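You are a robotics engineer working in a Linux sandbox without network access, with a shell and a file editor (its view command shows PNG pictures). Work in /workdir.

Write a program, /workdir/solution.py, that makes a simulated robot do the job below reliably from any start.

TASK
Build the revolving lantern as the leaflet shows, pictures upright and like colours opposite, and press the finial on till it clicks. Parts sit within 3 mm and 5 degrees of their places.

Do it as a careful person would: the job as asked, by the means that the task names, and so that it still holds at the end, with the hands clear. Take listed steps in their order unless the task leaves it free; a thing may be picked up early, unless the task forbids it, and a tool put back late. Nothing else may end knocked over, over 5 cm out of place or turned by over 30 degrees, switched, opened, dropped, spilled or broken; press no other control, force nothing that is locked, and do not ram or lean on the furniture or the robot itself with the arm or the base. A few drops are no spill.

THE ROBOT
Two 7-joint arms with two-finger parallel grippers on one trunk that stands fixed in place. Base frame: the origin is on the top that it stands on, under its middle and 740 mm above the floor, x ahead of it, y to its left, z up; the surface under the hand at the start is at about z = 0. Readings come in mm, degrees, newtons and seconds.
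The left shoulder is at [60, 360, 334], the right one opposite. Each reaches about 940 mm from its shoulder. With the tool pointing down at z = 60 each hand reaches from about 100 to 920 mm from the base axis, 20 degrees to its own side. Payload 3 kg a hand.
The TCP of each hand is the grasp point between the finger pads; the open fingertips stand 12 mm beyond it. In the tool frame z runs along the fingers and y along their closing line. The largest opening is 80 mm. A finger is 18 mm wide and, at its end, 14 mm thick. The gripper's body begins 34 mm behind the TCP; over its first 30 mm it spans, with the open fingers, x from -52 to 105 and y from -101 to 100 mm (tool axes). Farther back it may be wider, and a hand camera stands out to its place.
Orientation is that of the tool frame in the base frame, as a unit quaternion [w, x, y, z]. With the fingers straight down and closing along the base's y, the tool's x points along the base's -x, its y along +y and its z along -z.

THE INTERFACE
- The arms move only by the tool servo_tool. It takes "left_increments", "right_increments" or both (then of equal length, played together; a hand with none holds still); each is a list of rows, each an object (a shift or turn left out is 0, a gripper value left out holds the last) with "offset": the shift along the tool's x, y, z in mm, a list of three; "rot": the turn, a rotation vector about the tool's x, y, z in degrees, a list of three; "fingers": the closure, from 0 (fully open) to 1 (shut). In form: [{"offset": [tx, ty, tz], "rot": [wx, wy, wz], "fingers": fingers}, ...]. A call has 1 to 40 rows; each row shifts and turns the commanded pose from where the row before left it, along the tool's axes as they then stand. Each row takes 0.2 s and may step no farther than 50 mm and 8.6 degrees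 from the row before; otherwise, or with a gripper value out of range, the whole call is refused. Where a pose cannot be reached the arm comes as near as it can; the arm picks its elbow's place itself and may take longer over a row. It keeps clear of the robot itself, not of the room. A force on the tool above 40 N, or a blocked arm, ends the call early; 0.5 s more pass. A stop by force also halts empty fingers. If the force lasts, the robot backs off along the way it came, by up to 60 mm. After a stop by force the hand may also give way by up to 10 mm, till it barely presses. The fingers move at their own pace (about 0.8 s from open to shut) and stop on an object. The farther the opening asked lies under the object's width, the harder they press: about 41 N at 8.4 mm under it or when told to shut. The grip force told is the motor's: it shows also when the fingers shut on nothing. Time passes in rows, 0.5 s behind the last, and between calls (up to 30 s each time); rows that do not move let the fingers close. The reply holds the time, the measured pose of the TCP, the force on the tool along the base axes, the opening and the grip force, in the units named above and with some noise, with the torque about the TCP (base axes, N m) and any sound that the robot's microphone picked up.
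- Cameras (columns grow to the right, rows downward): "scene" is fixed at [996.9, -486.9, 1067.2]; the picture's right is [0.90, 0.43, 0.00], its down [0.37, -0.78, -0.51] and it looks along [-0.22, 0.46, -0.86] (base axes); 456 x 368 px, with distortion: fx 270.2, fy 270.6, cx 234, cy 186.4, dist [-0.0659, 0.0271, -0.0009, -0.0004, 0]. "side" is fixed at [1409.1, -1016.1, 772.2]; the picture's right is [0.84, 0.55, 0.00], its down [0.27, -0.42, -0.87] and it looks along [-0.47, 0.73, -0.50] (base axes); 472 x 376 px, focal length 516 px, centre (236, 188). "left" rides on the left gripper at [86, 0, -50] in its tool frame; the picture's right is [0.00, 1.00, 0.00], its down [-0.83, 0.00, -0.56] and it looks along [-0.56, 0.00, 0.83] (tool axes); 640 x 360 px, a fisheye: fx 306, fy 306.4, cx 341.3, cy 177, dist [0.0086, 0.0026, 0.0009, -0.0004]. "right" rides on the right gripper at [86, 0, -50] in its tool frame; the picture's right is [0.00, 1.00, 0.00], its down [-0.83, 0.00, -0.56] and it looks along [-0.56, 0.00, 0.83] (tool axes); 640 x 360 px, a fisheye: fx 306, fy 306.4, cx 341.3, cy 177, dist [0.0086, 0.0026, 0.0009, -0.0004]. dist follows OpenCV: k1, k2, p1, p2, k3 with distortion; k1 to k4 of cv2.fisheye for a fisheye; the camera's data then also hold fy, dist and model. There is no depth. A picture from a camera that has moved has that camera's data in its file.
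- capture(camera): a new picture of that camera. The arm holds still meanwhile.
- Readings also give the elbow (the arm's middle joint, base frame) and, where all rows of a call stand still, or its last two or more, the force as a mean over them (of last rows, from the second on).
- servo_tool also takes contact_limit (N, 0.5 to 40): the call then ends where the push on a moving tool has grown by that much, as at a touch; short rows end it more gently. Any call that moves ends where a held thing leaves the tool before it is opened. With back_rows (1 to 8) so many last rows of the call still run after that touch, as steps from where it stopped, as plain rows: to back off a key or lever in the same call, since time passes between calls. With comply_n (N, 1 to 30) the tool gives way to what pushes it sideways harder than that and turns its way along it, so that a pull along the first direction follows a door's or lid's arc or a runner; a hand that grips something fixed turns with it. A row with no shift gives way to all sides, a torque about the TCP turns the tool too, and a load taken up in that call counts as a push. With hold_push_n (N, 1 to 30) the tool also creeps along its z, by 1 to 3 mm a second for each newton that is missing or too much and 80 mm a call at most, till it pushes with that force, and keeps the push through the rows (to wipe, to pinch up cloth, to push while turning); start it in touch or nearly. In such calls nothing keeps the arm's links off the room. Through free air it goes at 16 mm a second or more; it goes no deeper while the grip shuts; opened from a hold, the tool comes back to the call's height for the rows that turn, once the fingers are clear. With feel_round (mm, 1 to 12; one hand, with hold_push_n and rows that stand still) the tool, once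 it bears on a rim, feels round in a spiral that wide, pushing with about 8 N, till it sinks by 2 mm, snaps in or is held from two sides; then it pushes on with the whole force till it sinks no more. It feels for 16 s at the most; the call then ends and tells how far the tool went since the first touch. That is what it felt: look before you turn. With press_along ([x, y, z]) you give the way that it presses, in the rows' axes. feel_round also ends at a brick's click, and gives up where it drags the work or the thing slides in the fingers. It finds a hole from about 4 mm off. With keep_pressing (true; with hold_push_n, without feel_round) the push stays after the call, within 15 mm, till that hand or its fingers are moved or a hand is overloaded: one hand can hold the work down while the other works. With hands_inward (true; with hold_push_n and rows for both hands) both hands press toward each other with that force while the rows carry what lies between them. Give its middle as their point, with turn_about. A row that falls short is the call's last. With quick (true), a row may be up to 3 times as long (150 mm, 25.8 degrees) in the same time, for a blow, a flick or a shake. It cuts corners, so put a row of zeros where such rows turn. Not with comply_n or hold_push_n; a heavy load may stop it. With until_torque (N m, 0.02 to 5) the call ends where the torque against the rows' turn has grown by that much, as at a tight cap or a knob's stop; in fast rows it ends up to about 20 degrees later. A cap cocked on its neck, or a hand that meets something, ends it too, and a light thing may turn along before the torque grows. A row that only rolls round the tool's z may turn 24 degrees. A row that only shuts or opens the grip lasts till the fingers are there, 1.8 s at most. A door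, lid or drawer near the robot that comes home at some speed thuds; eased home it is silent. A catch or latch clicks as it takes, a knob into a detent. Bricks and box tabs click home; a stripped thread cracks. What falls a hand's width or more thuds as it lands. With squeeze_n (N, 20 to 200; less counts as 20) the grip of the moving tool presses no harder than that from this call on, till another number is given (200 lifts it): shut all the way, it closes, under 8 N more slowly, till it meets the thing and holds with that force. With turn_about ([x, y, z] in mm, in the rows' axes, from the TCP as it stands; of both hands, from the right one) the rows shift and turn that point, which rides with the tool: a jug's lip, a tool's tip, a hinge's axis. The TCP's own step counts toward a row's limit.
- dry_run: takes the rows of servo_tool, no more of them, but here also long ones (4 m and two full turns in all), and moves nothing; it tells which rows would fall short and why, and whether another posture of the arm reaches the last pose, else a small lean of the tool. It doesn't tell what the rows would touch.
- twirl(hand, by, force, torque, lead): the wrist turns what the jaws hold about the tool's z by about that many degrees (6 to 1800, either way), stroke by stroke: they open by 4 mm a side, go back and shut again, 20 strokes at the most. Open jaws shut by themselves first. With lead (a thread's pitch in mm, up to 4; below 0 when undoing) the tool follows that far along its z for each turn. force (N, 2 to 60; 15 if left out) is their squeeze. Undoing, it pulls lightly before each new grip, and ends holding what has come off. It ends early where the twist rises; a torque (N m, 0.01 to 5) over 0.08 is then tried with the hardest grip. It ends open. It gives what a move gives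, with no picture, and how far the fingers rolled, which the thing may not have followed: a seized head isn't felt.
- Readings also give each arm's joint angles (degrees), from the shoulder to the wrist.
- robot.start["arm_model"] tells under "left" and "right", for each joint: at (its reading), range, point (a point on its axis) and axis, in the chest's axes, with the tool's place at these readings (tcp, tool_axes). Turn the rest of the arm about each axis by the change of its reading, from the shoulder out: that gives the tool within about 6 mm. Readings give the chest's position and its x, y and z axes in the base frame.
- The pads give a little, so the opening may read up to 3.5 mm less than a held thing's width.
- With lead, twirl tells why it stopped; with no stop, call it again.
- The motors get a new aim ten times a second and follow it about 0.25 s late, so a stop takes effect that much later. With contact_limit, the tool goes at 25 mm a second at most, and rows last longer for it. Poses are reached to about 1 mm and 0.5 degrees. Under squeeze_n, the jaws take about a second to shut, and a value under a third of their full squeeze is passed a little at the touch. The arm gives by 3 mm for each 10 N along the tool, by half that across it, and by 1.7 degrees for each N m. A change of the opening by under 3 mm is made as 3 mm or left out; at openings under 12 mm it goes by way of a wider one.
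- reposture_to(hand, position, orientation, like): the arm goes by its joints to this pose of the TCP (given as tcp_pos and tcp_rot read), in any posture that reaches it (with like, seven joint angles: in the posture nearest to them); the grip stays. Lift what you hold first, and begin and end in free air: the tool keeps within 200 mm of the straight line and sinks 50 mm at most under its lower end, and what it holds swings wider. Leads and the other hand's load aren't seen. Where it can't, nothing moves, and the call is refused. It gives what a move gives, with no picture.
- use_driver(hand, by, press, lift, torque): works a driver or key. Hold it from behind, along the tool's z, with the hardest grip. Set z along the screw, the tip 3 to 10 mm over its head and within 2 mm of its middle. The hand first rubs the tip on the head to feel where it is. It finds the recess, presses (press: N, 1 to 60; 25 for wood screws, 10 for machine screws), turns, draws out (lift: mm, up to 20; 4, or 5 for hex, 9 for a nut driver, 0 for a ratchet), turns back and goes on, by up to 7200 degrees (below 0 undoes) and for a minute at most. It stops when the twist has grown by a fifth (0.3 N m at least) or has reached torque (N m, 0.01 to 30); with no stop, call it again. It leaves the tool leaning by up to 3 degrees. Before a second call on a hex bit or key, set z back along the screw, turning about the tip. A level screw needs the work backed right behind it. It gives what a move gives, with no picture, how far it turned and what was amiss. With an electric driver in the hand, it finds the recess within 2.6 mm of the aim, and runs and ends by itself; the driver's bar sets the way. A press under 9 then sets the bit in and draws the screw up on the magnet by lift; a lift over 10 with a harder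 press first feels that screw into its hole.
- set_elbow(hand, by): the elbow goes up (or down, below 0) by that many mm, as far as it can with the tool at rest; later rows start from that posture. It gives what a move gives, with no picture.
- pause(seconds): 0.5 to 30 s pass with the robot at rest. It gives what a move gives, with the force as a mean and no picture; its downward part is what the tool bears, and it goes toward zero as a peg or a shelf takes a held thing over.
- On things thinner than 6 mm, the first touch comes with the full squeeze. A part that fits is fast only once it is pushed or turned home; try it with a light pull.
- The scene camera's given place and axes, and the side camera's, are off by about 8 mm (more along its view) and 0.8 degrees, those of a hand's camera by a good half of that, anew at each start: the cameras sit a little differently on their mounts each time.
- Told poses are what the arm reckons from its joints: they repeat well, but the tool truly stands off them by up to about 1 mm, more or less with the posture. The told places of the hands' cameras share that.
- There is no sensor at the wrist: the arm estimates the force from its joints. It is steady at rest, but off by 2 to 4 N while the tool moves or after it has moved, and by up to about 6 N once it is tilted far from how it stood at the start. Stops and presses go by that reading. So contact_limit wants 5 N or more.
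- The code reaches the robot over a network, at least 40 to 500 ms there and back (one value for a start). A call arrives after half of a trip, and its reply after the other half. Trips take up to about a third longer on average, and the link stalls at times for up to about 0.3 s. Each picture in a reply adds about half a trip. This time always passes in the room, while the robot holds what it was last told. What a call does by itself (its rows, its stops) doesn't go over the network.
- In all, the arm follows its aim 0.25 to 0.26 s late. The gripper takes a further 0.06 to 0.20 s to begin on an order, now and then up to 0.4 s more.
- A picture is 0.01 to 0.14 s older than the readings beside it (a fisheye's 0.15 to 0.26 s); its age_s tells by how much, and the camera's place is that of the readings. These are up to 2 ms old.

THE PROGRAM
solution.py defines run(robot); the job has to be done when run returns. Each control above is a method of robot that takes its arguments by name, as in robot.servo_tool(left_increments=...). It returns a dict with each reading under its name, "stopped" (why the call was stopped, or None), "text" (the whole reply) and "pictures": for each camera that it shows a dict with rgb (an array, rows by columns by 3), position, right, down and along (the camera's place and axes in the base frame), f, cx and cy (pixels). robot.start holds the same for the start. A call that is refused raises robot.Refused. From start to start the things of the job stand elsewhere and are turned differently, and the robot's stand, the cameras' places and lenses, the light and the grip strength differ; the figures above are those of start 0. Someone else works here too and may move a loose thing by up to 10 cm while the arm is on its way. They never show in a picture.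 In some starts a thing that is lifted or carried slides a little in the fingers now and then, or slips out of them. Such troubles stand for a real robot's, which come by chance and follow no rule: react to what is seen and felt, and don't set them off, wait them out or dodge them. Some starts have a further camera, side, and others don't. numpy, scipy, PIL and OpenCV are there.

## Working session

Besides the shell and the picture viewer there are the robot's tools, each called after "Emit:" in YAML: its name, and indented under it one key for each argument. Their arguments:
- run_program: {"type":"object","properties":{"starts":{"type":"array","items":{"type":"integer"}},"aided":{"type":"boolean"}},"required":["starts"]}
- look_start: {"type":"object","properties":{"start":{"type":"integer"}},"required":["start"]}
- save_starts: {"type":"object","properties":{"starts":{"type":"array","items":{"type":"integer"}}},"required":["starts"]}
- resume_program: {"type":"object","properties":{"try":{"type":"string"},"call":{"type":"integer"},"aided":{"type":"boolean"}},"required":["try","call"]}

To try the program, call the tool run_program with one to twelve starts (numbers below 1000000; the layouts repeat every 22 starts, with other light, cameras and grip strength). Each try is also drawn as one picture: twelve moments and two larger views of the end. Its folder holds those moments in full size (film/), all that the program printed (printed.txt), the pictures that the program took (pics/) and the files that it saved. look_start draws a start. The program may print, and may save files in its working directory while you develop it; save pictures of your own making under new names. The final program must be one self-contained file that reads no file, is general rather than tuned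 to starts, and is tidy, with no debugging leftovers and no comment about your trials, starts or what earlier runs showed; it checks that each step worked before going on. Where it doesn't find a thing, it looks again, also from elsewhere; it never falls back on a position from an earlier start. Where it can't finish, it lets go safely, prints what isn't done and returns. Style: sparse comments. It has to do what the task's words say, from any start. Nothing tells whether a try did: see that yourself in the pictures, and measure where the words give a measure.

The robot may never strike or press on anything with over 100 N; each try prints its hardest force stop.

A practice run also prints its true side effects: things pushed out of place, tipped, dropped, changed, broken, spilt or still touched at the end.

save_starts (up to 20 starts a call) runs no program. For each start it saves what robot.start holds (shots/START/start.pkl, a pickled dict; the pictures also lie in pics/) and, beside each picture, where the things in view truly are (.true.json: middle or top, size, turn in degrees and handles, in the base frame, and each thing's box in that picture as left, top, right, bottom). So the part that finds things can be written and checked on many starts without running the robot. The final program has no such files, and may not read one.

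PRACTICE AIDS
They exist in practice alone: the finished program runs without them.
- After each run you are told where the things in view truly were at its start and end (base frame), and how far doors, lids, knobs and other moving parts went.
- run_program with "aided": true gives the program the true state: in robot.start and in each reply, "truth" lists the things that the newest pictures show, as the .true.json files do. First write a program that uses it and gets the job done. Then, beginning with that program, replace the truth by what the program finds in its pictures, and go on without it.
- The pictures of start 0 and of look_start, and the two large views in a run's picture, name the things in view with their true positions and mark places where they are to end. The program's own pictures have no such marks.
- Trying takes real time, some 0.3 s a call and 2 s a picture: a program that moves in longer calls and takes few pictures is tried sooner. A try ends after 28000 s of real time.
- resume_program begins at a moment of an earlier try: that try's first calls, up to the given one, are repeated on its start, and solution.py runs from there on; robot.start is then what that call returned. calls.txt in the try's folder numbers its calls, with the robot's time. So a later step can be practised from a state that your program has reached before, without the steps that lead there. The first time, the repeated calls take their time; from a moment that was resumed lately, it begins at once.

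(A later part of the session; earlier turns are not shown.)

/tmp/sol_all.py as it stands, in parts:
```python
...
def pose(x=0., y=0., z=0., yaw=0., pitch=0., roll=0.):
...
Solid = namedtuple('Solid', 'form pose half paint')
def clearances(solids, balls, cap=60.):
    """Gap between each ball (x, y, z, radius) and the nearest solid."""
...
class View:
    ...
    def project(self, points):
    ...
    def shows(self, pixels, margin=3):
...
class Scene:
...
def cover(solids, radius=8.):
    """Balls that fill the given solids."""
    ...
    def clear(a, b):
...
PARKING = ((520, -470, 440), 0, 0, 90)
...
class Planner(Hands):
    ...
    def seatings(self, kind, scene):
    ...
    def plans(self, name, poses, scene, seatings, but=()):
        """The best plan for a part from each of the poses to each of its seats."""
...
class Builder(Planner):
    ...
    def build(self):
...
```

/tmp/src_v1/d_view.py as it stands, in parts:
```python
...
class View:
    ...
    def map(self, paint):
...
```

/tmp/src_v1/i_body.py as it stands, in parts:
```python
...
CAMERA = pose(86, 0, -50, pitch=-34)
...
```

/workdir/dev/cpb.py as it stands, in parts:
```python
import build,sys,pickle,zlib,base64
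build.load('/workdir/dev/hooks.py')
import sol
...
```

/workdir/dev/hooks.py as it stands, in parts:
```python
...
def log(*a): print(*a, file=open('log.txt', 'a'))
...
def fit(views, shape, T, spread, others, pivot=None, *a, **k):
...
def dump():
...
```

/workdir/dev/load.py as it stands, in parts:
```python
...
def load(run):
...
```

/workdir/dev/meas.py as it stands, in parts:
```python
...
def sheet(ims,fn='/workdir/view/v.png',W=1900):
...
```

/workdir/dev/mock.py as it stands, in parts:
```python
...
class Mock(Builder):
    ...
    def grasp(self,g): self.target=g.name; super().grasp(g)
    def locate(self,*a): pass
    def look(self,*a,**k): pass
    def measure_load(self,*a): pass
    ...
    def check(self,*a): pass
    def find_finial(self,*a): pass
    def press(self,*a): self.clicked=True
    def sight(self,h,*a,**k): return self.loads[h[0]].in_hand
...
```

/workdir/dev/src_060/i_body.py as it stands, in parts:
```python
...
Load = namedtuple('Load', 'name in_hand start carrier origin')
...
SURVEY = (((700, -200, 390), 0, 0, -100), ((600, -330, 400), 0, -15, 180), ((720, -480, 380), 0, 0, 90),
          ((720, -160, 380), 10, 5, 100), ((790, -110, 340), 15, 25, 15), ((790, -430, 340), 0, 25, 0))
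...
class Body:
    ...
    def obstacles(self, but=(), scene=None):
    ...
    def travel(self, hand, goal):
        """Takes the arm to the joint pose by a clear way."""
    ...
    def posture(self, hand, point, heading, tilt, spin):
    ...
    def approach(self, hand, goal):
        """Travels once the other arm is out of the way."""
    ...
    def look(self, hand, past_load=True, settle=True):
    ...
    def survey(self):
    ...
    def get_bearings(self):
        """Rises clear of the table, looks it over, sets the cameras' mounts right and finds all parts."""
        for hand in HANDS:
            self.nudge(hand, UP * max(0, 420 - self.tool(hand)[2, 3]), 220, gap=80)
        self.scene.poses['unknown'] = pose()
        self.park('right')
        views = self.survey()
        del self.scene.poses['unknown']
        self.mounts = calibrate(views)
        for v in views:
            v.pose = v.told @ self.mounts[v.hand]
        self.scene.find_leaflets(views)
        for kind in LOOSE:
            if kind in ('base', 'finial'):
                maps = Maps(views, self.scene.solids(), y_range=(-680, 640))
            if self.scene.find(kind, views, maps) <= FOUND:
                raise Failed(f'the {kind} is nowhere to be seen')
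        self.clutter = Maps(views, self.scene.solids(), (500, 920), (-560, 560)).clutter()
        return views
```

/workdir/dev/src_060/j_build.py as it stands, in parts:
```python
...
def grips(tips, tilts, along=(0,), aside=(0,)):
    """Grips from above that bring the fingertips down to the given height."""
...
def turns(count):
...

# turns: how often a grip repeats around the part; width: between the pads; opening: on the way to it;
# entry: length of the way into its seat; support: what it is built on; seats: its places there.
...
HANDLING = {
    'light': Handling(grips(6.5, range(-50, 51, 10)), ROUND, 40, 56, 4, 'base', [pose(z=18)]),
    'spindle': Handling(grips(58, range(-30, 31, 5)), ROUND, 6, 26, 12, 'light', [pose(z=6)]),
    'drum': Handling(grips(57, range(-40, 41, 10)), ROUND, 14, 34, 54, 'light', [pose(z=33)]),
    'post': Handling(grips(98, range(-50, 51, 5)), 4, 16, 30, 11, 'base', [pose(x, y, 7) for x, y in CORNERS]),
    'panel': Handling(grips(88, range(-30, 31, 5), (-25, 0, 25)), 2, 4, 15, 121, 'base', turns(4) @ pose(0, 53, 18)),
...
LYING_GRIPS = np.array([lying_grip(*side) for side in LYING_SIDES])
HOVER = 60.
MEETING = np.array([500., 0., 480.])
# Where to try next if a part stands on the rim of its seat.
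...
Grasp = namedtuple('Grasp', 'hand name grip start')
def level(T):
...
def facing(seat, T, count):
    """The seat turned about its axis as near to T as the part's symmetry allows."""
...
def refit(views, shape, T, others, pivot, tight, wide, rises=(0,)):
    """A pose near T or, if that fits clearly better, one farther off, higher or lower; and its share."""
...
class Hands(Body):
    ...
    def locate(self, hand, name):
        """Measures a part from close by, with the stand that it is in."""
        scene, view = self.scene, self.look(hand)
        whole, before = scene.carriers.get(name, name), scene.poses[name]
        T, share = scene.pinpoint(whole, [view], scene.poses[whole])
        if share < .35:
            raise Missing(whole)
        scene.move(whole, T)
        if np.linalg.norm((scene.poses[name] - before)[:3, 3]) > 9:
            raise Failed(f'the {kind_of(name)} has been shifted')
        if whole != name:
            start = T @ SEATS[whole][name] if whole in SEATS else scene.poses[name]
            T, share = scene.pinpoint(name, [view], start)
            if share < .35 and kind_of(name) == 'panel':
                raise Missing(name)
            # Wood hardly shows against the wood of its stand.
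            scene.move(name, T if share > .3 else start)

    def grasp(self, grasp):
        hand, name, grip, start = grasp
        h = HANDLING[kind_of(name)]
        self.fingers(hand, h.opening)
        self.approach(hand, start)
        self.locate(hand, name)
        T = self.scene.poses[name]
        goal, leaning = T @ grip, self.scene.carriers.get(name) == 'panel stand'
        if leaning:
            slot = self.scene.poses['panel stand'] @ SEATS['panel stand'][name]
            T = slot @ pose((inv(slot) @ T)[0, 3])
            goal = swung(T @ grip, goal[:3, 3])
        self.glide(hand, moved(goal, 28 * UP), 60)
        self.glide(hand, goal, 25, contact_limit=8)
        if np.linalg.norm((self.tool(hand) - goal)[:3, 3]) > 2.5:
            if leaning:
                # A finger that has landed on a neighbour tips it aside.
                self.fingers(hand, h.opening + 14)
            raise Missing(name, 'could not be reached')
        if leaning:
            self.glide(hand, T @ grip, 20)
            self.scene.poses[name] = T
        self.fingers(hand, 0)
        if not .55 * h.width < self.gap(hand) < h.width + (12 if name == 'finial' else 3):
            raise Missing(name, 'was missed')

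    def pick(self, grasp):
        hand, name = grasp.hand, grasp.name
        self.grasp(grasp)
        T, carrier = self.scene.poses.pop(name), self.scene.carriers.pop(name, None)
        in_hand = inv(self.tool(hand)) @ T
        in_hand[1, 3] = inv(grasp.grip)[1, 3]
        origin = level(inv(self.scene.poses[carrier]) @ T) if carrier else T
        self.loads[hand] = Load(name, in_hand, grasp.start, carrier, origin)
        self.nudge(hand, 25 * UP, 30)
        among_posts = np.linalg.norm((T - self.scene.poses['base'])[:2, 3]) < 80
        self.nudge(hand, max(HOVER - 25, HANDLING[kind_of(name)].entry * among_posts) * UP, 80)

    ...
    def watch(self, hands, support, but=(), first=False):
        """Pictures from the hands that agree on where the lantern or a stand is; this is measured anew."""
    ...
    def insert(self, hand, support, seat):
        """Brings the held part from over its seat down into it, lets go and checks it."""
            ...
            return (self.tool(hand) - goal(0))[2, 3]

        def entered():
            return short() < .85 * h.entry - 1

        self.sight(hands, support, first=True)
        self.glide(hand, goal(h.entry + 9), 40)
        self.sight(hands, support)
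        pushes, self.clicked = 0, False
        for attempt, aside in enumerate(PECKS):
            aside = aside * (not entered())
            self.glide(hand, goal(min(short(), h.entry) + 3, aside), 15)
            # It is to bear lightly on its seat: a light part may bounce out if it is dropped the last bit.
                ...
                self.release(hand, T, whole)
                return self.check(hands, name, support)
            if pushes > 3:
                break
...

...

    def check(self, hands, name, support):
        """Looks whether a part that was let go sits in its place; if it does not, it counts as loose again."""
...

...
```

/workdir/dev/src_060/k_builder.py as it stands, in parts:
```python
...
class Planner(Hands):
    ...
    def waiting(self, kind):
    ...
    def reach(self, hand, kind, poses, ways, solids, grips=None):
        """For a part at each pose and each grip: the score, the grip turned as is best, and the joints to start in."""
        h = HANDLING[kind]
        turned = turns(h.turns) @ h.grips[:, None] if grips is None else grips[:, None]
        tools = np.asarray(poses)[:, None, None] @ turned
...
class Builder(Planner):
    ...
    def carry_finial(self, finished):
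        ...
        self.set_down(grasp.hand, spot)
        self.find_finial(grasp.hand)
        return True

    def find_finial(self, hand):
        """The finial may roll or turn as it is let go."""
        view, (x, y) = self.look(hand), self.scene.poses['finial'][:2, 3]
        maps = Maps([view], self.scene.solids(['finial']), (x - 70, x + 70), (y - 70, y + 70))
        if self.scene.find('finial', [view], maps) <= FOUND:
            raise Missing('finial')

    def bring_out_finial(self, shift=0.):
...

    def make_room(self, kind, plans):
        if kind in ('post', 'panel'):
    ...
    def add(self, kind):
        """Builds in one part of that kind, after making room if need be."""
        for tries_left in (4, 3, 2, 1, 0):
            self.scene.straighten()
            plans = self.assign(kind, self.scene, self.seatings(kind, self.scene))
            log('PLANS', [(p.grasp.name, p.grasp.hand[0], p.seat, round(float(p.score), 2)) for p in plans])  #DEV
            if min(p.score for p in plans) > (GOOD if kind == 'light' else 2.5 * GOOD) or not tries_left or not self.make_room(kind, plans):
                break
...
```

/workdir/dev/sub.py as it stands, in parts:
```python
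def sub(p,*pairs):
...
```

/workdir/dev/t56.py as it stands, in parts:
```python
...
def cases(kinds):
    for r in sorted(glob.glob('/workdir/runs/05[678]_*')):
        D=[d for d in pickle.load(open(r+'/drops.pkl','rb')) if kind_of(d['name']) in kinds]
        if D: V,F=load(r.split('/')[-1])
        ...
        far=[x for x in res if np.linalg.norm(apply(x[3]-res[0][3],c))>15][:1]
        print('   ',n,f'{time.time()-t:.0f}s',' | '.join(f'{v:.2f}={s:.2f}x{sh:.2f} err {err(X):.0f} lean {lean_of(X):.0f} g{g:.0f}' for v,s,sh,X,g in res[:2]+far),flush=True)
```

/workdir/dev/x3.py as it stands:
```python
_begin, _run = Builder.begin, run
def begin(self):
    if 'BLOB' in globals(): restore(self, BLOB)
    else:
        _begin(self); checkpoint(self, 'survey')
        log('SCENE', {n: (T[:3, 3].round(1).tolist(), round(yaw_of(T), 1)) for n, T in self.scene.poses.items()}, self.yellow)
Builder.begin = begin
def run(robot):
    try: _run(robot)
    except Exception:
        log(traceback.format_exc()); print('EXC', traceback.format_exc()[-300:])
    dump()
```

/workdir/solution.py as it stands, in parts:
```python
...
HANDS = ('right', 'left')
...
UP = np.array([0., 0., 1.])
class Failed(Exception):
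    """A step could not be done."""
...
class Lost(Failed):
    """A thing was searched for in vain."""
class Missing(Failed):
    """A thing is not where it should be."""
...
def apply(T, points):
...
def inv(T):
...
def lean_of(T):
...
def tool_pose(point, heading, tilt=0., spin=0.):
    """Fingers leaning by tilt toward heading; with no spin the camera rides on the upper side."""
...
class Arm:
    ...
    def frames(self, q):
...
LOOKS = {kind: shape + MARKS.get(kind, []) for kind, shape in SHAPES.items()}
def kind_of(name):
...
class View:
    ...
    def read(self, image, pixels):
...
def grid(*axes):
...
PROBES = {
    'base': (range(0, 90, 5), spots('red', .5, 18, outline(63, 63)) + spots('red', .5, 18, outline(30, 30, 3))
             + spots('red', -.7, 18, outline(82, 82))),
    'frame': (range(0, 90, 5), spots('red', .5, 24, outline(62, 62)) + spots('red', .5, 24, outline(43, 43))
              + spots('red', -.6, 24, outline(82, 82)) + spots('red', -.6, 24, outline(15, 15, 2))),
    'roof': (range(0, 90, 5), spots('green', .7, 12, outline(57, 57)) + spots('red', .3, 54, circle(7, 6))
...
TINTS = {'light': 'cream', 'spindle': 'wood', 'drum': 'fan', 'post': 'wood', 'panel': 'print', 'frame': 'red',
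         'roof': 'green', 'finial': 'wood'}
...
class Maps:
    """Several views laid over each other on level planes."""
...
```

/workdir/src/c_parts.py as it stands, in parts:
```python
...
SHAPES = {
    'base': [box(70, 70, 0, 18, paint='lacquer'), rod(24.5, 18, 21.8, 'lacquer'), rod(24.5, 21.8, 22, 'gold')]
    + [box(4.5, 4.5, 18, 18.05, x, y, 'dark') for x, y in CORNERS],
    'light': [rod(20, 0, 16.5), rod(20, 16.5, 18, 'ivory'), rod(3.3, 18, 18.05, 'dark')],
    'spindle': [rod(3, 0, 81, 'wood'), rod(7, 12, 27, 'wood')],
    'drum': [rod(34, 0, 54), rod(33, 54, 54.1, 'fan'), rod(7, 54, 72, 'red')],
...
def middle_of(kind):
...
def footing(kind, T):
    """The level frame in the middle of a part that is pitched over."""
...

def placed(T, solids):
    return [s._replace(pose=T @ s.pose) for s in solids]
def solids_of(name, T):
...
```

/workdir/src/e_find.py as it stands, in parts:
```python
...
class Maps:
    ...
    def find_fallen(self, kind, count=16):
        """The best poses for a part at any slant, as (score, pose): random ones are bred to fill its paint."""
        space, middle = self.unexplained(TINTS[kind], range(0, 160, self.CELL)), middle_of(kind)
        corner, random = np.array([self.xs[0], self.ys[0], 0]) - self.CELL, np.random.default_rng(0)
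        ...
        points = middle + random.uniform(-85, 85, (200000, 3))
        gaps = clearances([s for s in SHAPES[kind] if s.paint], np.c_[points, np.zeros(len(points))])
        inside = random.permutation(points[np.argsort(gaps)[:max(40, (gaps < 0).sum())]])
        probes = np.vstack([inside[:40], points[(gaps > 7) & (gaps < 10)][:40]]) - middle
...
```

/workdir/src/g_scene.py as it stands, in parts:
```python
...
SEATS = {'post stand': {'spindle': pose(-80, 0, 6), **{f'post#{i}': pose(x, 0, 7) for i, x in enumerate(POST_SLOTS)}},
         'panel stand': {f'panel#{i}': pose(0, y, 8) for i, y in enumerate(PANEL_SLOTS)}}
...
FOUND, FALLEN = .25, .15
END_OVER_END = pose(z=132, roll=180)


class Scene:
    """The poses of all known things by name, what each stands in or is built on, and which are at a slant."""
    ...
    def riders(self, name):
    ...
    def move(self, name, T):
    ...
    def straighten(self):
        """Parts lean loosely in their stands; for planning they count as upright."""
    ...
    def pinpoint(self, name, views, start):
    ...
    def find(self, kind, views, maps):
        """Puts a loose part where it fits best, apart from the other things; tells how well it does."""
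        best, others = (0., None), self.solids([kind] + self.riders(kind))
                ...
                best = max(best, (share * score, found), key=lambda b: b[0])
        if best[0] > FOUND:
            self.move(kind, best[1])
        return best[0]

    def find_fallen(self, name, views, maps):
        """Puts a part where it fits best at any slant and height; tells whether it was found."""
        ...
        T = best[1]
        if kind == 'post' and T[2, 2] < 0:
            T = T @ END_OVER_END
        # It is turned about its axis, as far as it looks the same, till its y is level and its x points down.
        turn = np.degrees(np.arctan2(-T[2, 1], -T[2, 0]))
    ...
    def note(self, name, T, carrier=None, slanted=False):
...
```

```bash
cd /workdir/dev; cat > /tmp/ed1.py <<'EOF'
from sub import sub
sub('src/g_scene.py',
"""        if best[0] > FOUND:
            self.move(kind, best[1])
        return best[0]
""","""        if best[0] > FOUND:
            self.note(kind, best[1])
        return best[0] > FOUND
""",
"""fits best, apart from the other things; tells how well it does.""","""fits best, apart from the other things; tells whether it was found.""")
sub('src/i_body.py',"if self.scene.find(kind, views, maps) <= FOUND:","if not self.scene.find(kind, views, maps):")
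sub('src/j_build.py',
"""# turns: how often a grip""",'''def low_grips(z, radius):
    """Slanting grips on a rod that lies on the table with its x down."""
    return np.array([tool_pose((radius - 1.5 - 12 * np.sin(np.radians(t)) - 9 * np.cos(np.radians(t)), 0, z), 0, t, spin)
                     for t, spin in grid(range(40, 91, 10), (0, 180))])


# turns: how often a grip''',
"""HOVER = 60.
""","""# For posts and the spindle if they have toppled, and for the finial if it stands.
RESCUE = {'post': low_grips(105, 8), 'spindle': low_grips(66, 4.5), 'finial': grips(5, range(-30, 31, 15))}
HOVER = 60.
""",
'''        """Measures a part from close by, with the stand that it is in."""''',
'''        """Measures a part from close by, with the stand that it is in; tells whether it is about as it was."""''',
"""        if share < .35:
            raise Missing(whole)
        scene.move(whole, T)
        if np.linalg.norm((scene.poses[name] - before)[:3, 3]) > 9:
            raise Failed(f'the {kind_of(name)} has been shifted')
        if whole != name:
""","""        if share < (.65 if name == 'finial' else .35):
            raise Missing(whole)
        scene.move(whole, T)
        change = inv(before) @ scene.poses[name]
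        if np.linalg.norm(change[:3, 3]) > 9 or lean_of(change) > 12:
            return False
        if whole != name:
""",
"""            scene.move(name, T if share > .3 else start)
""","""            scene.move(name, T if share > .3 else start)
        return True
""",
"""        self.locate(hand, name)
        T = self.scene.poses[name]
""","""        if not self.locate(hand, name):
            raise Failed(f'the {kind_of(name)} has been shifted')
        T = self.scene.poses[name]
""",
"""        self.loads[hand] = Load(name, in_hand, grasp.start, carrier, origin)
""","""        self.loads[hand], self.clicked = Load(name, in_hand, grasp.start, carrier, origin), False
""",
"""        self.scene.poses[name] = T
        if carrier:
            self.scene.carriers[name] = carrier
        self.fingers""","""        self.scene.note(name, T, carrier, slanted=name in self.scene.fallen and not carrier)
        self.fingers""",
"""        pushes, self.clicked = 0, False
""","""        pushes = 0
""",
"""                return self.check(hands, name, support)
""","""                return self.check(name, self.watch(hands, support, [name]))
""")
s=open('/workdir/src/j_build.py').read()
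i=s.index("    def check(self, hands, name, support):")
s=s[:i]+'''    def check(self, name, views):
        """Looks whether a part that was let go sits in its place; if it does not, it counts as loose again."""
        kind, seat, others = kind_of(name), self.scene.poses[name], self.scene.solids([name])
        T, share = refit(views, LOOKS[kind], seat, others, seat, [1, 1, .5, .5, .5, 1], [4, 4, 1.5, 3, 3, 4], (1, 5, 9, 13))
        off = inv(seat) @ T
        log('   CHECK', round(share, 2), off[:3, 3], lean_of(off))  #DEV
        if share < .25:
            self.scene.note(name, seat)
            raise Missing(name, 'does not show in its place')
        if kind != 'finial' and (max(np.hypot(*off[:2, 3]), off[2, 3]) > 3 or lean_of(off) > 5):
            T, _ = fit(views, LOOKS[kind], T, [4, 4, 4, 10, 10, 6], others, footing(kind, T), (8, 8, 4, 2))
            self.scene.note(name, T, slanted=True)
            raise Failed(f'the {kind} does not sit right')

    def seek(self, name, hand):
        """Finds a thing anew: looks from where the hand is, then from the best points of the survey."""
        kind, scene, last = kind_of(name), self.scene, self.scene.poses[name][:3, 3]
        others = scene.solids([name] + scene.riders(name))
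        scene.fallen.discard(name)

        def remoteness(lookout):
            eye = apply(inv(self.arms[lookout[0]].frames(lookout[1])[0, 7] @ CAMERA), last)
            return np.linalg.norm(eye)**3 / eye[2]**2

        def around(span, solids):
            return Maps(views, solids, (max(last[0] - span, 460), min(max(last[0], 600) + span, 960)),
                        (last[1] - span, last[1] + span))

        views = [self.look(hand)]
        for hand, q in sorted([(h, self.posture(h, *v)) for h in HANDS for v in SURVEY], key=remoteness)[:6]:
            self.approach(hand, q)
            views.append(self.look(hand))
            if len(views) > 2 and (self.find_seated(name, views)
                                   or kind in PROBES and scene.find(kind, views, around(50 * len(views), others))):
                return
        if kind in TINTS and scene.find_fallen(name, views, around(220, others + self.clutter)):
            return
        T, share = scene.pinpoint(name, views, scene.poses[name])
        if share < .45 or kind in TINTS:
            raise Lost(f'the {kind} is nowhere to be seen')
        scene.move(name, T)

    def find_seated(self, name, views):
        """Tells whether a part shows in one of the places where it may belong."""
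        kind, scene, best = kind_of(name), self.scene, (.72 if name == 'spindle' else .45, None, None, None)
        for support, seat in self.vacancies(name):
            seat = level(scene.poses[support]) @ seat
            T, share = scene.pinpoint(name, views, seat)
            best = max(best, (share, T, seat, support), key=lambda b: b[0])
        _, T, seat, support = best
        if support in SEATS:
            scene.note(name, T, support)
        elif support == 'roof' and not self.clicked:
            scene.note(name, T)
        elif support:
            scene.note(name, facing(seat, T, HANDLING[kind].turns), 'base')
            self.check(name, views)
        return bool(support)

    def vacancies(self, name):
        """The free places for a part in the lantern and in the stands, as (support, seat on it)."""
        scene, h = self.scene, HANDLING.get(kind_of(name))
        places = [(stand, seats[name]) for stand, seats in SEATS.items() if name in seats]
        if h and scene.carriers.get(h.support, h.support) == 'base':
            places += [(h.support, seat) for seat in h.seats]
        taken = [T for other, T in scene.poses.items() if kind_of(other) == kind_of(name) and other != name]
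        return [(support, seat) for support, seat in places
                if all(np.linalg.norm((scene.poses[support] @ seat - T)[:3, 3]) > 20 for T in taken)]
'''
open('/workdir/src/j_build.py','w').write(s)
sub('src/k_builder.py',
"if grips is None else grips[:, None]","if grips is None else grips.reshape(len(grips), -1, 4, 4)",
'''        self.find_finial(grasp.hand)
        return True

    def find_finial(self, hand):
        """The finial may roll or turn as it is let go."""
        view, (x, y) = self.look(hand), self.scene.poses['finial'][:2, 3]
        maps = Maps([view], self.scene.solids(['finial']), (x - 70, x + 70), (y - 70, y + 70))
        if self.scene.find('finial', [view], maps) <= FOUND:
            raise Missing('finial')
''','''        self.locate(grasp.hand, 'finial')
        return True
''',
'''    def make_room(self, kind, plans):''','''    def salvage(self, name):
        """Puts a part that has toppled back into its stand, or else into the lantern; tells whether it did."""
        kind, T, solids, options = kind_of(name), self.scene.poses[name], self.obstacles([name]), [(0,) * 6]
        if kind not in RESCUE or abs(lean_of(T) - 100 * (kind == 'finial')) < 40:
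            return False
        h, poses = HANDLING[kind], [T, T @ END_OVER_END] if kind == 'post' else [T]
        holds = turns(h.turns) @ RESCUE[kind][:, None]
        for hand, (support, seat) in itertools.product(HANDS, self.vacancies(name)):
            pick = self.reach(hand, kind, poses, [HOVER * UP], solids, holds)
            put = self.reach(hand, kind, [level(self.scene.poses[support]) @ seat], [(h.entry + 30) * UP], solids, holds)
            scores = pick.scores * put.scores * {'light': 0, 'base': .5}.get(support, 1)
            i, k = np.unravel_index(scores.argmax(), scores.shape)
            grasp = Grasp(hand, name, pick.grips[i, k], pick.starts[i, k])
            options.append((scores[i, k], poses[i], grasp, put.starts[0, k], support, seat))
        score, T, grasp, start, support, seat = max(options, key=lambda option: option[0])
        log('SALVAGE', name, round(score, 2), grasp and grasp.hand, support, grasp and round(lean_of(grasp.grip)))  #DEV
        if score:
            self.scene.poses[name] = T
            self.pick(grasp)
            self.travel(grasp.hand, start)
            self.insert(grasp.hand, support, seat)
        return score > 0

    def make_room(self, kind, plans):''',
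'''        for tries_left in (4, 3, 2, 1, 0):
            self.scene.straighten()
''','''        for tries_left in (4, 3, 2, 1, 0):
            self.scene.straighten()
            if any(map(self.salvage, self.waiting(kind))):
                return
''')
sub('dev/mock.py',"    def locate(self,*a): pass\n","    def locate(self,*a): return True\n","    def find_finial(self,*a): pass\n","    def watch(self,*a,**k): pass\n")
EOF
python /tmp/ed1.py; cd ..; python dev/build.py dev/hooks.py dev/x3.py; python -m pyflakes solution.py 2>&1 | head; grep -n "FOUND" src/*.py
```

```text
python3.13: No module named pyflakes
src/g_scene.py:22:FOUND, FALLEN = .25, .15
src/g_scene.py:94:        if best[0] > FOUND:
src/i_body.py:166:            if self.scene.find(kind, views, maps) <= FOUND:
src/j_build.py:336:                if scene.find(kind, views, maps) > FOUND:
src/k_builder.py:317:        if self.scene.find('finial', [view], maps) <= FOUND:Traceback (most recent call last):
  File "/tmp/ed1.py", line 1, in <module>
    from sub import sub
ModuleNotFoundError: No module named 'sub'
```

```bash
cd /workdir/dev; PYTHONPATH=. python /tmp/ed1.py; cd ..; python dev/build.py dev/hooks.py dev/x3.py; grep -n "FOUND" src/*.py; cat dev/load.py dev/fv.py | head -80; cat dev/t57.py | head -40
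```

```text
src/g_scene.py:22:FOUND, FALLEN = .25, .15
src/g_scene.py:94:        if best[0] > FOUND:
src/g_scene.py:96:        return best[0] > FOUND
import pickle,numpy as np,cv2
from sol import *
def load(run):
    vs,fs=pickle.load(open(f'/workdir/runs/{run}/fits.pkl','rb')); V=[]
    import zlib; fs=[pickle.loads(zlib.decompress(f)) if isinstance(f,bytes) else f for f in fs]
    for d in vs:
        if isinstance(d['rgb'],bytes): d['rgb']=cv2.imdecode(np.frombuffer(d['rgb'],np.uint8),1)
        v=View.__new__(View); v.__dict__.update(d); v.fingers=[Solid(*s) for s in d['fingers']]; v.maps={}; v.slack=0.
        v.image=cv2.GaussianBlur((v.rgb/d['grey']).astype(np.float32),(0,0),.6); V.append(v)
    F=[f[:5]+([Solid(*s) for s in f[5]],)+f[6:] for f in fs]
    return {v.index:v for v in V},F
import build,sys
build.load()
from load import *
from meas import sheet
def draw(v,kind,T,others,scale=3,pad=12,reach=3,full=False,raw=False):
    im=cv2.resize(v.rgb[:,:,::-1],None,fx=scale,fy=scale,interpolation=cv2.INTER_CUBIC)
    P,px,n,pa=visible_outline(v,placed(T,LOOKS[kind] if isinstance(kind,str) else [Solid(*s) for s in kind]),others)
    if len(P) and not raw:
        off,sure=trace(v,px,n,pa,reach)
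        for p,o,s in zip(px,off,sure):
            c=(0,255,0) if s>.4 and abs(o)<1 else (0,255,255) if s>.4 else (255,0,255)
            cv2.circle(im,tuple(np.rint(((p+.5)*scale-.5)*4).astype(int)),4,c,-1,cv2.LINE_AA,2)
    if not full:
        if not len(P): px=v.project(T[:3,3])[None]
        a=np.maximum(px.min(0)-pad,0)*scale; b=(px.max(0)+pad)*scale
        im=im[int(a[1]):int(b[1]),int(a[0]):int(b[0])]
    return np.ascontiguousarray(im[::-1,::-1])
if __name__=='__main__':
    V,F=load(sys.argv[1]); ims=[]; scale=3
    for a in sys.argv[2:]:
        if a[0]=='x': scale=float(a[1:]); continue
        if a[0]=='v': im=np.ascontiguousarray(cv2.resize(V[int(a[1:])].rgb[::-1,::-1,::-1],None,fx=scale,fy=scale,interpolation=cv2.INTER_CUBIC))
        else:
            f=F[int(a.rstrip('ro'))]; im=draw(V[f[0][0 if 'o' in a else -1]],f[1] if f[1] in SHAPES else f[8],f[3],f[5],scale,raw=a[-1]=='r')
        cv2.putText(im,a,(3,14),0,.5,(255,0,0),2); ims.append(im)
    sheet(ims,W=1600)
from t56 import *
class B(Hands):
    def __init__(s,sc): s.scene=sc
for r,d,sc,views in cases(sys.argv[1].split(',')):
    name=d['name']; sc.poses[name]=pose(*d['last']); kind=kind_of(name); c=middle_of(kind)
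    out=[]
    for n in (3,5,7):
        fits=[(*sc.pinpoint(name,views[:n],seat),car) for car,seat in B(sc).vacancies(name)]
        if fits:
            T,sh,car=max(fits,key=lambda f:f[1]); out.append(f"{sh:.2f} {car} err {min(np.linalg.norm(apply(T,c)-t['centre']) for t in d['truth']):.0f}")
    print(r,name,' | '.join(out),flush=True)
```

```bash
cd /workdir/dev; cat > t65.py <<'EOF'
import build,sys
build.load('/workdir/dev/hooks.py')
from load import *
import sol,time,glob
LOG=[]; sol.log=lambda *a: LOG.append(' '.join(map(str,a))); sol.fit=sol._fit
def cases(kinds):
    for r in sorted(glob.glob('/workdir/runs/05[678]_*')):
        D=[d for d in pickle.load(open(r+'/drops.pkl','rb')) if kind_of(d['name']) in kinds]
        if D: V,F=load(r.split('/')[-1])
        for d in D:
            sc=Scene(); sc.poses=dict(d['poses']); sc.carriers=dict(d['carriers'])
            yield r[-11:],d,sc,[V[i] for i in d['views']]
class Rob:
    class Refused(Exception): pass
class B(Builder):
    def __init__(s,sc,views,d):
        r=Rob(); r.start=pickle.load(open('/workdir/shots/0/start.pkl','rb')); super().__init__(r); s.scene=sc; s.views=list(views); s.n=0
        s.clutter=[Solid(*x) for x in d['clutter']]; s.q={h:s.posture(h,*PARKING) for h in HANDS}
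    def look(s,*a,**k): s.n+=1; return s.views[s.n-1]
    def approach(s,*a): pass
    def joints(s,h): return s.q[h]
    def pick(s,*a): pass
    def travel(s,*a): pass
    def insert(s,*a): pass
if __name__=='__main__':
  for r,d,sc,views in cases(sys.argv[1].split(',')):
    name=d['name']; kind=kind_of(name); c=middle_of(kind); sc.poses[name]=pose(*d['last']); b=B(sc,views,d); t=time.time(); LOG.clear()
    for n in list(sc.poses):
        if n.endswith('x'): sc.poses[n.replace('#x','').replace('#','#9')+('' if '#' in n[:-2] else '#9')]=sc.poses.pop(n)
    try:
        b.seek(name,'right'); T=sc.poses[name]
        out=f"n{b.n} err {min([np.linalg.norm(apply(T,c)-x['centre']) for x in d['truth']],default=999):.0f} lean {lean_of(T):.0f} {sc.carriers.get(name)} {name in sc.fallen}"
        if b.salvage(name) or LOG and 'SALV' in LOG[-1]: out+=' '+LOG[-1]
        else:
            h=HANDLING[kind]
            if h.support not in sc.poses or h.support!='base' and h.support not in sc.carriers: sc.poses[h.support]=sc.poses['base']@pose(z={'light':18,'frame':128,'roof':132}[h.support])
            out+=f" plan {max(p.score for p in b.plans(name,[T],sc,b.seatings(kind,sc))[0]):.2f}"
    except Failed as e: out=f'n{b.n} {e!r}'
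    print(r,name,[(np.round(x['centre']).tolist(),x['tilt']) for x in d['truth']],f'{time.time()-t:.0f}s',out,flush=True)
EOF
export OMP_NUM_THREADS=1 OPENBLAS_NUM_THREADS=1; (timeout 560 python t65.py post > /tmp/a.txt 2>&1 &  sleep 3; timeout 550 python t65.py light,drum,finial,roof,frame,spindle > /tmp/b.txt 2>&1; wait); cat /tmp/a.txt /tmp/b.txt
```

```text
058_start12 post#1 [([731.0, 187.0, 84.0], 0)] 15s n7 Lost('the post is nowhere to be seen')
058_start12 post#2 [([654.0, 185.0, 16.0], 96), ([651.0, 135.0, 22.0], 76)] 14s n7 err 3 lean 78 None True SALVAGE post#2 0.4 right base 110
058_start12 post#3 [([762.0, 168.0, 73.0], 18), ([644.0, 132.0, 21.0], 77), ([728.0, 141.0, 26.0], 90)] 15s n7 err 2 lean 77 None True SALVAGE post#3 0.4 right base 110
058_start20 post#3 [([655.0, 174.0, 20.0], 99)] 17s n7 err 3 lean 80 None True SALVAGE post#3 0 0 0 0
058_start20 post#1 [([718.0, 160.0, 73.0], 17), ([651.0, 245.0, 11.0], 90)] 15s n7 err 1 lean 89 None True SALVAGE post#1 0 0 0 0
058_start20 post#2 [([651.0, 245.0, 11.0], 90), ([788.0, 129.0, 66.0], 1), ([787.0, 130.0, 66.0], 0)] 16s n7 err 4 lean 1 None True plan 0.92
/058_start4 post#2 [([632.0, -52.0, 84.0], 1), ([632.0, -53.0, 84.0], 0)] 17s n7 err 1 lean 1 None True plan 0.94
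/058_start4 post#1 [([740.0, 164.0, 73.0], 0)] 1s n3 err 1 lean 1 post stand False plan 0.85
/058_start4 post#0 [([526.0, 14.0, 28.0], 95)] 14s n7 err 1 lean 85 None True SALVAGE post#0 0.11 right post stand 110
/058_start4 post#3 [([735.0, 128.0, 67.0], 36), ([671.0, -76.0, 8.0], 90)] 17s n7 err 2 lean 89 None True SALVAGE post#3 0 0 0 0
/058_start6 post#1 [([679.0, 277.0, 8.0], 90)] 16s n7 err 1 lean 89 None True SALVAGE post#1 0 0 0 0
/058_start6 post#0 [([640.0, 217.0, 16.0], 95)] 14s n7 err 1 lean 85 None True SALVAGE post#0 0 0 0 0
/056_start1 roof [([808.0, -165.0, 31.0], 0)] 1s n3 err 26 lean 0 None False plan 0.89
/056_start1 frame [([827.0, -409.0, 15.0], 6)] 1s n3 err 3 lean 7 None False plan 0.91
056_start11 roof [([701.0, -5.0, 162.0], 0)] 19s n7 Lost('the roof is nowhere to be seen')
056_start11 frame [([764.0, -87.0, 20.0], 8)] 20s n7 err 1 lean 171 None True plan 0.00
056_start15 roof [([784.0, -193.0, 31.0], 0)] 1s n3 err 26 lean 0 None False plan 0.93
056_start15 frame [([726.0, -257.0, 36.0], 19)] 2s n3 err 2 lean 18 None False plan 0.85
/056_start9 frame [([745.0, -28.0, 80.0], 54)] 25s n7 Lost('the frame is nowhere to be seen')
057_start12 spindle [([762.0, 121.0, 59.0], 0)] 11s n7 Lost('the spindle is nowhere to be seen')
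057_start17 spindle [([646.0, 165.0, 7.0], 92)] 9s n7 err 1 lean 90 None True SALVAGE spindle 0 0 0 0
/057_start2 spindle [([525.0, 134.0, 41.0], 157)] 11s n7 Lost('the spindle is nowhere to be seen')
/057_start2 light [([836.0, -52.0, 9.0], 180)] 16s n7 Lost('the light is nowhere to be seen')
/057_start2 drum [([871.0, 46.0, 36.0], 0)] 1s n3 err 9 lean 0 None False plan 0.48
057_start20 spindle [([629.0, 148.0, 7.0], 91)] 10s n7 err 3 lean 92 None True SALVAGE spindle 0 0 0 0
/057_start4 spindle [([694.0, 185.0, 6.0], 95)] 10s n7 err 2 lean 101 None True SALVAGE spindle 0 0 0 0
/057_start6 spindle [([556.0, 206.0, 7.0], 91)] 12s n7 err 3 lean 94 None True SALVAGE spindle 0 0 0 0
058_start12 light [([856.0, 215.0, 9.0], 0)] 1s n3 err 1 lean 0 None False plan 0.50
058_start12 drum [([670.0, -20.0, 56.0], 4)] 17s n7 Lost('the drum is nowhere to be seen')
058_start20 drum [([842.0, 92.0, 36.0], 0)] 1s n3 err 9 lean 0 None False plan 0.83
/058_start4 light [([766.0, -19.0, 19.0], 96)] 11s n7 err 4 lean 91 None True plan 0.00
/058_start4 drum [([685.0, 43.0, 38.0], 83)] 13s n7 Lost('the drum is nowhere to be seen')
/058_start6 light [([799.0, -29.0, 9.0], 0)] 1s n3 err 1 lean 0 None False plan 0.80
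/058_start6 drum [([735.0, 128.0, 36.0], 0)] 1s n3 err 9 lean 0 None False plan 0.90
```

```bash
cd /workdir/dev; cat > /tmp/ed2.py <<'EOF'
from sub import sub
sub('src/e_find.py',"range(0, 160, self.CELL)","range(0, 190, self.CELL)",
"""        gaps = clearances([s for s in SHAPES[kind] if s.paint], np.c_[points, np.zeros(len(points))])
""","""        tinted = [s for s in SHAPES[kind] if s.paint not in (None, 'red', 'maroon', 'gold')]
        gaps = clearances(tinted, np.c_[points, np.zeros(len(points))])
""")
sub('src/g_scene.py',"END_OVER_END = pose(z=132, roll=180)\n","",
"""        if kind == 'post' and T[2, 2] < 0:
            T = T @ END_OVER_END
""","""        if kind in ('post', 'frame') and T[2, 2] < 0:
            T = upended(kind, T)
""")
sub('src/c_parts.py',"def placed(T, solids):","""def upended(kind, T):
    return T @ pose(*2 * middle_of(kind), roll=180)


def placed(T, solids):""")
sub('src/k_builder.py',"T @ END_OVER_END","upended(kind, T)")
EOF
PYTHONPATH=. python /tmp/ed2.py
cat > t66.py <<'EOF'
from t65 import *
out=[]
for r,d,sc,views in cases(['post','spindle']):
    name=d['name']; kind=kind_of(name); sc.poses[name]=pose(*d['last']); b=B(sc,views,d)
    for n in list(sc.poses):
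        if n.endswith('x'): sc.poses.pop(n)
    try: b.seek(name,'right')
    except Failed: continue
    if lean_of(sc.poses[name])>40: out.append((r,name,sc.poses,sc.carriers,d['clutter']))
pickle.dump(out,open('/tmp/lying.pkl','wb'))
EOF
export OMP_NUM_THREADS=1 OPENBLAS_NUM_THREADS=1; (timeout 560 python t66.py > /tmp/a.txt 2>&1 &  sleep 3; timeout 550 python t65.py light,drum,finial,roof,frame > /tmp/b.txt 2>&1; wait); cat /tmp/a.txt /tmp/b.txt
```

```text
/056_start1 roof [([808.0, -165.0, 31.0], 0)] 1s n3 err 26 lean 0 None False plan 0.89
/056_start1 frame [([827.0, -409.0, 15.0], 6)] 1s n3 err 3 lean 7 None False plan 0.91
056_start11 roof [([701.0, -5.0, 162.0], 0)] 18s n7 Lost('the roof is nowhere to be seen')
056_start11 frame [([764.0, -87.0, 20.0], 8)] 20s n7 err 1 lean 9 None True plan 0.23
056_start15 roof [([784.0, -193.0, 31.0], 0)] 1s n3 err 26 lean 0 None False plan 0.93
056_start15 frame [([726.0, -257.0, 36.0], 19)] 1s n3 err 2 lean 18 None False plan 0.85
/056_start9 frame [([745.0, -28.0, 80.0], 54)] 15s n7 Lost('the frame is nowhere to be seen')
/057_start2 light [([836.0, -52.0, 9.0], 180)] 11s n7 Lost('the light is nowhere to be seen')
/057_start2 drum [([871.0, 46.0, 36.0], 0)] 1s n3 err 9 lean 0 None False plan 0.48
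058_start12 light [([856.0, 215.0, 9.0], 0)] 1s n3 err 1 lean 0 None False plan 0.50
058_start12 drum [([670.0, -20.0, 56.0], 4)] 10s n7 Lost('the drum is nowhere to be seen')
058_start20 drum [([842.0, 92.0, 36.0], 0)] 1s n3 err 9 lean 0 None False plan 0.83
/058_start4 light [([766.0, -19.0, 19.0], 96)] 13s n7 err 4 lean 91 None True plan 0.00
/058_start4 drum [([685.0, 43.0, 38.0], 83)] 14s n7 Lost('the drum is nowhere to be seen')
/058_start6 light [([799.0, -29.0, 9.0], 0)] 1s n3 err 1 lean 0 None False plan 0.80
/058_start6 drum [([735.0, 128.0, 36.0], 0)] 1s n3 err 9 lean 0 None False plan 0.90
```

```bash
cd /workdir/dev; cat > t67.py <<'EOF'
from t65 import *
for r,name,P,C,cl in pickle.load(open('/tmp/lying.pkl','rb')):
    sc=Scene(); sc.poses,sc.carriers=P,C; b=B(sc,[],dict(clutter=cl)); kind=kind_of(name); h=HANDLING[kind]; T=P[name]
    poses=[T,upended(kind,T)] if kind=='post' else [T]; holds=turns(h.turns)@RESCUE[kind][:,None]; solids=b.obstacles([name])
    print(r,name,apply(T,middle_of(kind)).round(),T[:3,2].round(2),'room',clearances(sc.solids([name])+b.clutter,cover(solids_of(name,T))).min().round())
    for hand in HANDS:
        pick=b.reach(hand,kind,poses,[HOVER*UP],solids,holds)
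        put=np.max([b.reach(hand,kind,[level(P[s])@seat],[(h.entry+30)*UP],solids,holds).scores[0] for s,seat in b.vacancies(name) if s!='light'],0)
        print('   ',hand[0],'pick',*[(x*9.9).astype(int) for x in pick.scores],'put',(put*9.9).astype(int))
EOF
python t67.py
cat > t68.py <<'EOF'
from t65 import *
from fv import draw
from meas import sheet
ims=[]
for r,d,sc,views in cases(sys.argv[1].split(',')):
    if r.lstrip('/') not in sys.argv[2:]: continue
    c=np.array(d['truth'][0]['centre'])
    for v in views:
        p=v.project(c).astype(int)
        if v.shows(p): 
            im=np.pad(v.rgb,((70,70),(70,70),(0,0)))[p[1]:p[1]+140,p[0]:p[0]+140]
            ims.append(cv2.resize(np.ascontiguousarray(im[::-1,::-1,::-1]),None,fx=1.6,fy=1.6,interpolation=cv2.INTER_CUBIC))
sheet(ims,W=1600)
EOF
python t68.py drum,roof 058_start12 058_start4 056_start11
```

```text
057_start17 spindle [646. 165.   6.] [ 0.69  0.73 -0.01] room -2.0
    r pick [0 0 0 0 0 0 0 0 0 0 0 0] put [6 8 8 4 8 0 8 0 8 0 6 0]
    l pick [0 0 0 0 0 0 0 0 0 0 0 0] put [9 7 9 0 9 0 9 0 9 0 0 0]
057_start20 spindle [630. 148.   9.] [-0.68  0.73 -0.03] room -0.0
    r pick [0 0 0 0 0 0 0 0 0 0 0 0] put [8 9 8 7 8 0 8 0 8 0 0 0]
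    l pick [0 0 0 0 0 0 0 0 0 0 0 0] put [9 7 9 1 9 0 9 0 5 0 0 0]
/057_start4 spindle [694. 184.   6.] [ 0.06  0.97 -0.21] room 11.0
    r pick [0 0 0 0 0 0 0 0 0 0 0 0] put [8 9 8 9 8 0 8 0 8 0 7 0]
    l pick [0 0 0 0 0 0 0 0 0 0 0 0] put [9 7 9 7 9 0 8 0 1 0 0 0]
/057_start6 spindle [555. 205.   4.] [-0.79  0.61 -0.08] room -5.0
    r pick [0 0 0 0 0 0 0 0 0 0 0 0] put [7 9 7 6 8 0 8 0 8 0 5 0]
    l pick [0 0 0 0 0 0 0 0 0 0 0 0] put [9 7 9 0 9 0 9 0 9 0 0 0]
058_start12 post#2 [650. 136.  19.] [-0.13  0.97  0.21] room 14.0
    r pick [0 0 0 0 0 0 0 0 0 0 0 0] [0 0 0 0 0 0 0 8 0 3 0 0] put [9 9 9 9 8 9 8 9 8 0 8 0]
    l pick [0 0 0 0 0 0 0 0 0 0 0 0] [0 0 0 0 0 0 0 9 0 3 0 0] put [9 9 9 9 9 6 4 2 0 0 0 0]
058_start12 post#3 [643. 134.  21.] [-0.22  0.96  0.16] room 14.0
    r pick [0 0 0 0 0 0 0 0 0 0 0 0] [0 0 0 0 0 6 0 5 0 0 0 0] put [9 9 9 9 8 9 8 9 8 0 8 0]
    l pick [0 0 0 0 0 0 0 0 0 0 0 0] [0 0 0 0 0 6 0 5 0 0 0 0] put [9 9 9 9 9 6 4 2 0 0 0 0]
058_start20 post#3 [657. 175.  23.] [ 0.55 -0.82  0.17] room 3.0
    r pick [0 0 0 0 0 0 0 0 0 0 0 0] [0 0 0 0 0 0 0 0 0 0 0 0] put [8 9 8 9 8 9 8 7 8 0 7 0]
    l pick [0 0 0 0 0 0 0 0 0 0 0 0] [0 0 0 0 0 0 0 0 0 0 0 0] put [9 9 9 9 9 8 9 6 9 0 8 0]
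058_start20 post#1 [652. 245.  11.] [1.   0.06 0.  ] room -1.0
    r pick [0 0 0 0 0 0 0 0 0 0 0 0] [0 0 0 0 0 0 0 0 0 0 0 0] put [8 9 8 9 8 9 8 7 8 0 7 0]
    l pick [0 0 0 0 0 0 0 0 0 0 0 0] [0 0 0 0 0 0 0 0 0 0 0 0] put [9 9 9 9 9 8 9 6 9 0 8 0]
/058_start4 post#3 [670. -76.  10.] [-0.25  0.97  0.02] room 9.0
    r pick [0 0 0 0 0 0 0 0 0 0 0 0] [0 0 0 3 0 8 7 8 9 8 9 8] put [9 9 9 9 9 9 9 7 9 0 4 0]
    l pick [0 0 0 0 0 0 0 0 0 0 0 0] [0 0 0 0 0 0 0 0 0 0 0 7] put [9 9 9 8 9 0 2 0 0 0 0 0]
/058_start6 post#1 [679. 276.   7.] [ 0.09 -1.    0.02] room 9.0
    r pick [0 0 0 0 0 0 0 0 0 0 0 0] [0 0 0 0 0 0 0 0 0 0 0 0] put [9 9 9 9 9 9 7 6 0 0 0 0]
    l pick [0 0 0 0 0 0 0 0 0 0 0 0] [0 0 0 0 0 0 0 0 0 0 0 0] put [9 9 9 9 9 9 8 7 8 0 0 0]
/058_start6 post#0 [679. 276.   8.] [-0.09  1.    0.  ] room 9.0
    r pick [0 0 0 0 0 0 0 0 0 0 0 0] [0 0 0 0 0 0 0 0 0 0 0 0] put [9 9 9 9 9 9 7 6 0 0 0 0]
    l pick [0 0 0 0 0 0 0 0 0 0 0 0] [0 0 0 0 0 0 0 0 0 0 0 0] put [9 9 9 9 9 9 9 7 8 0 5 0]
```

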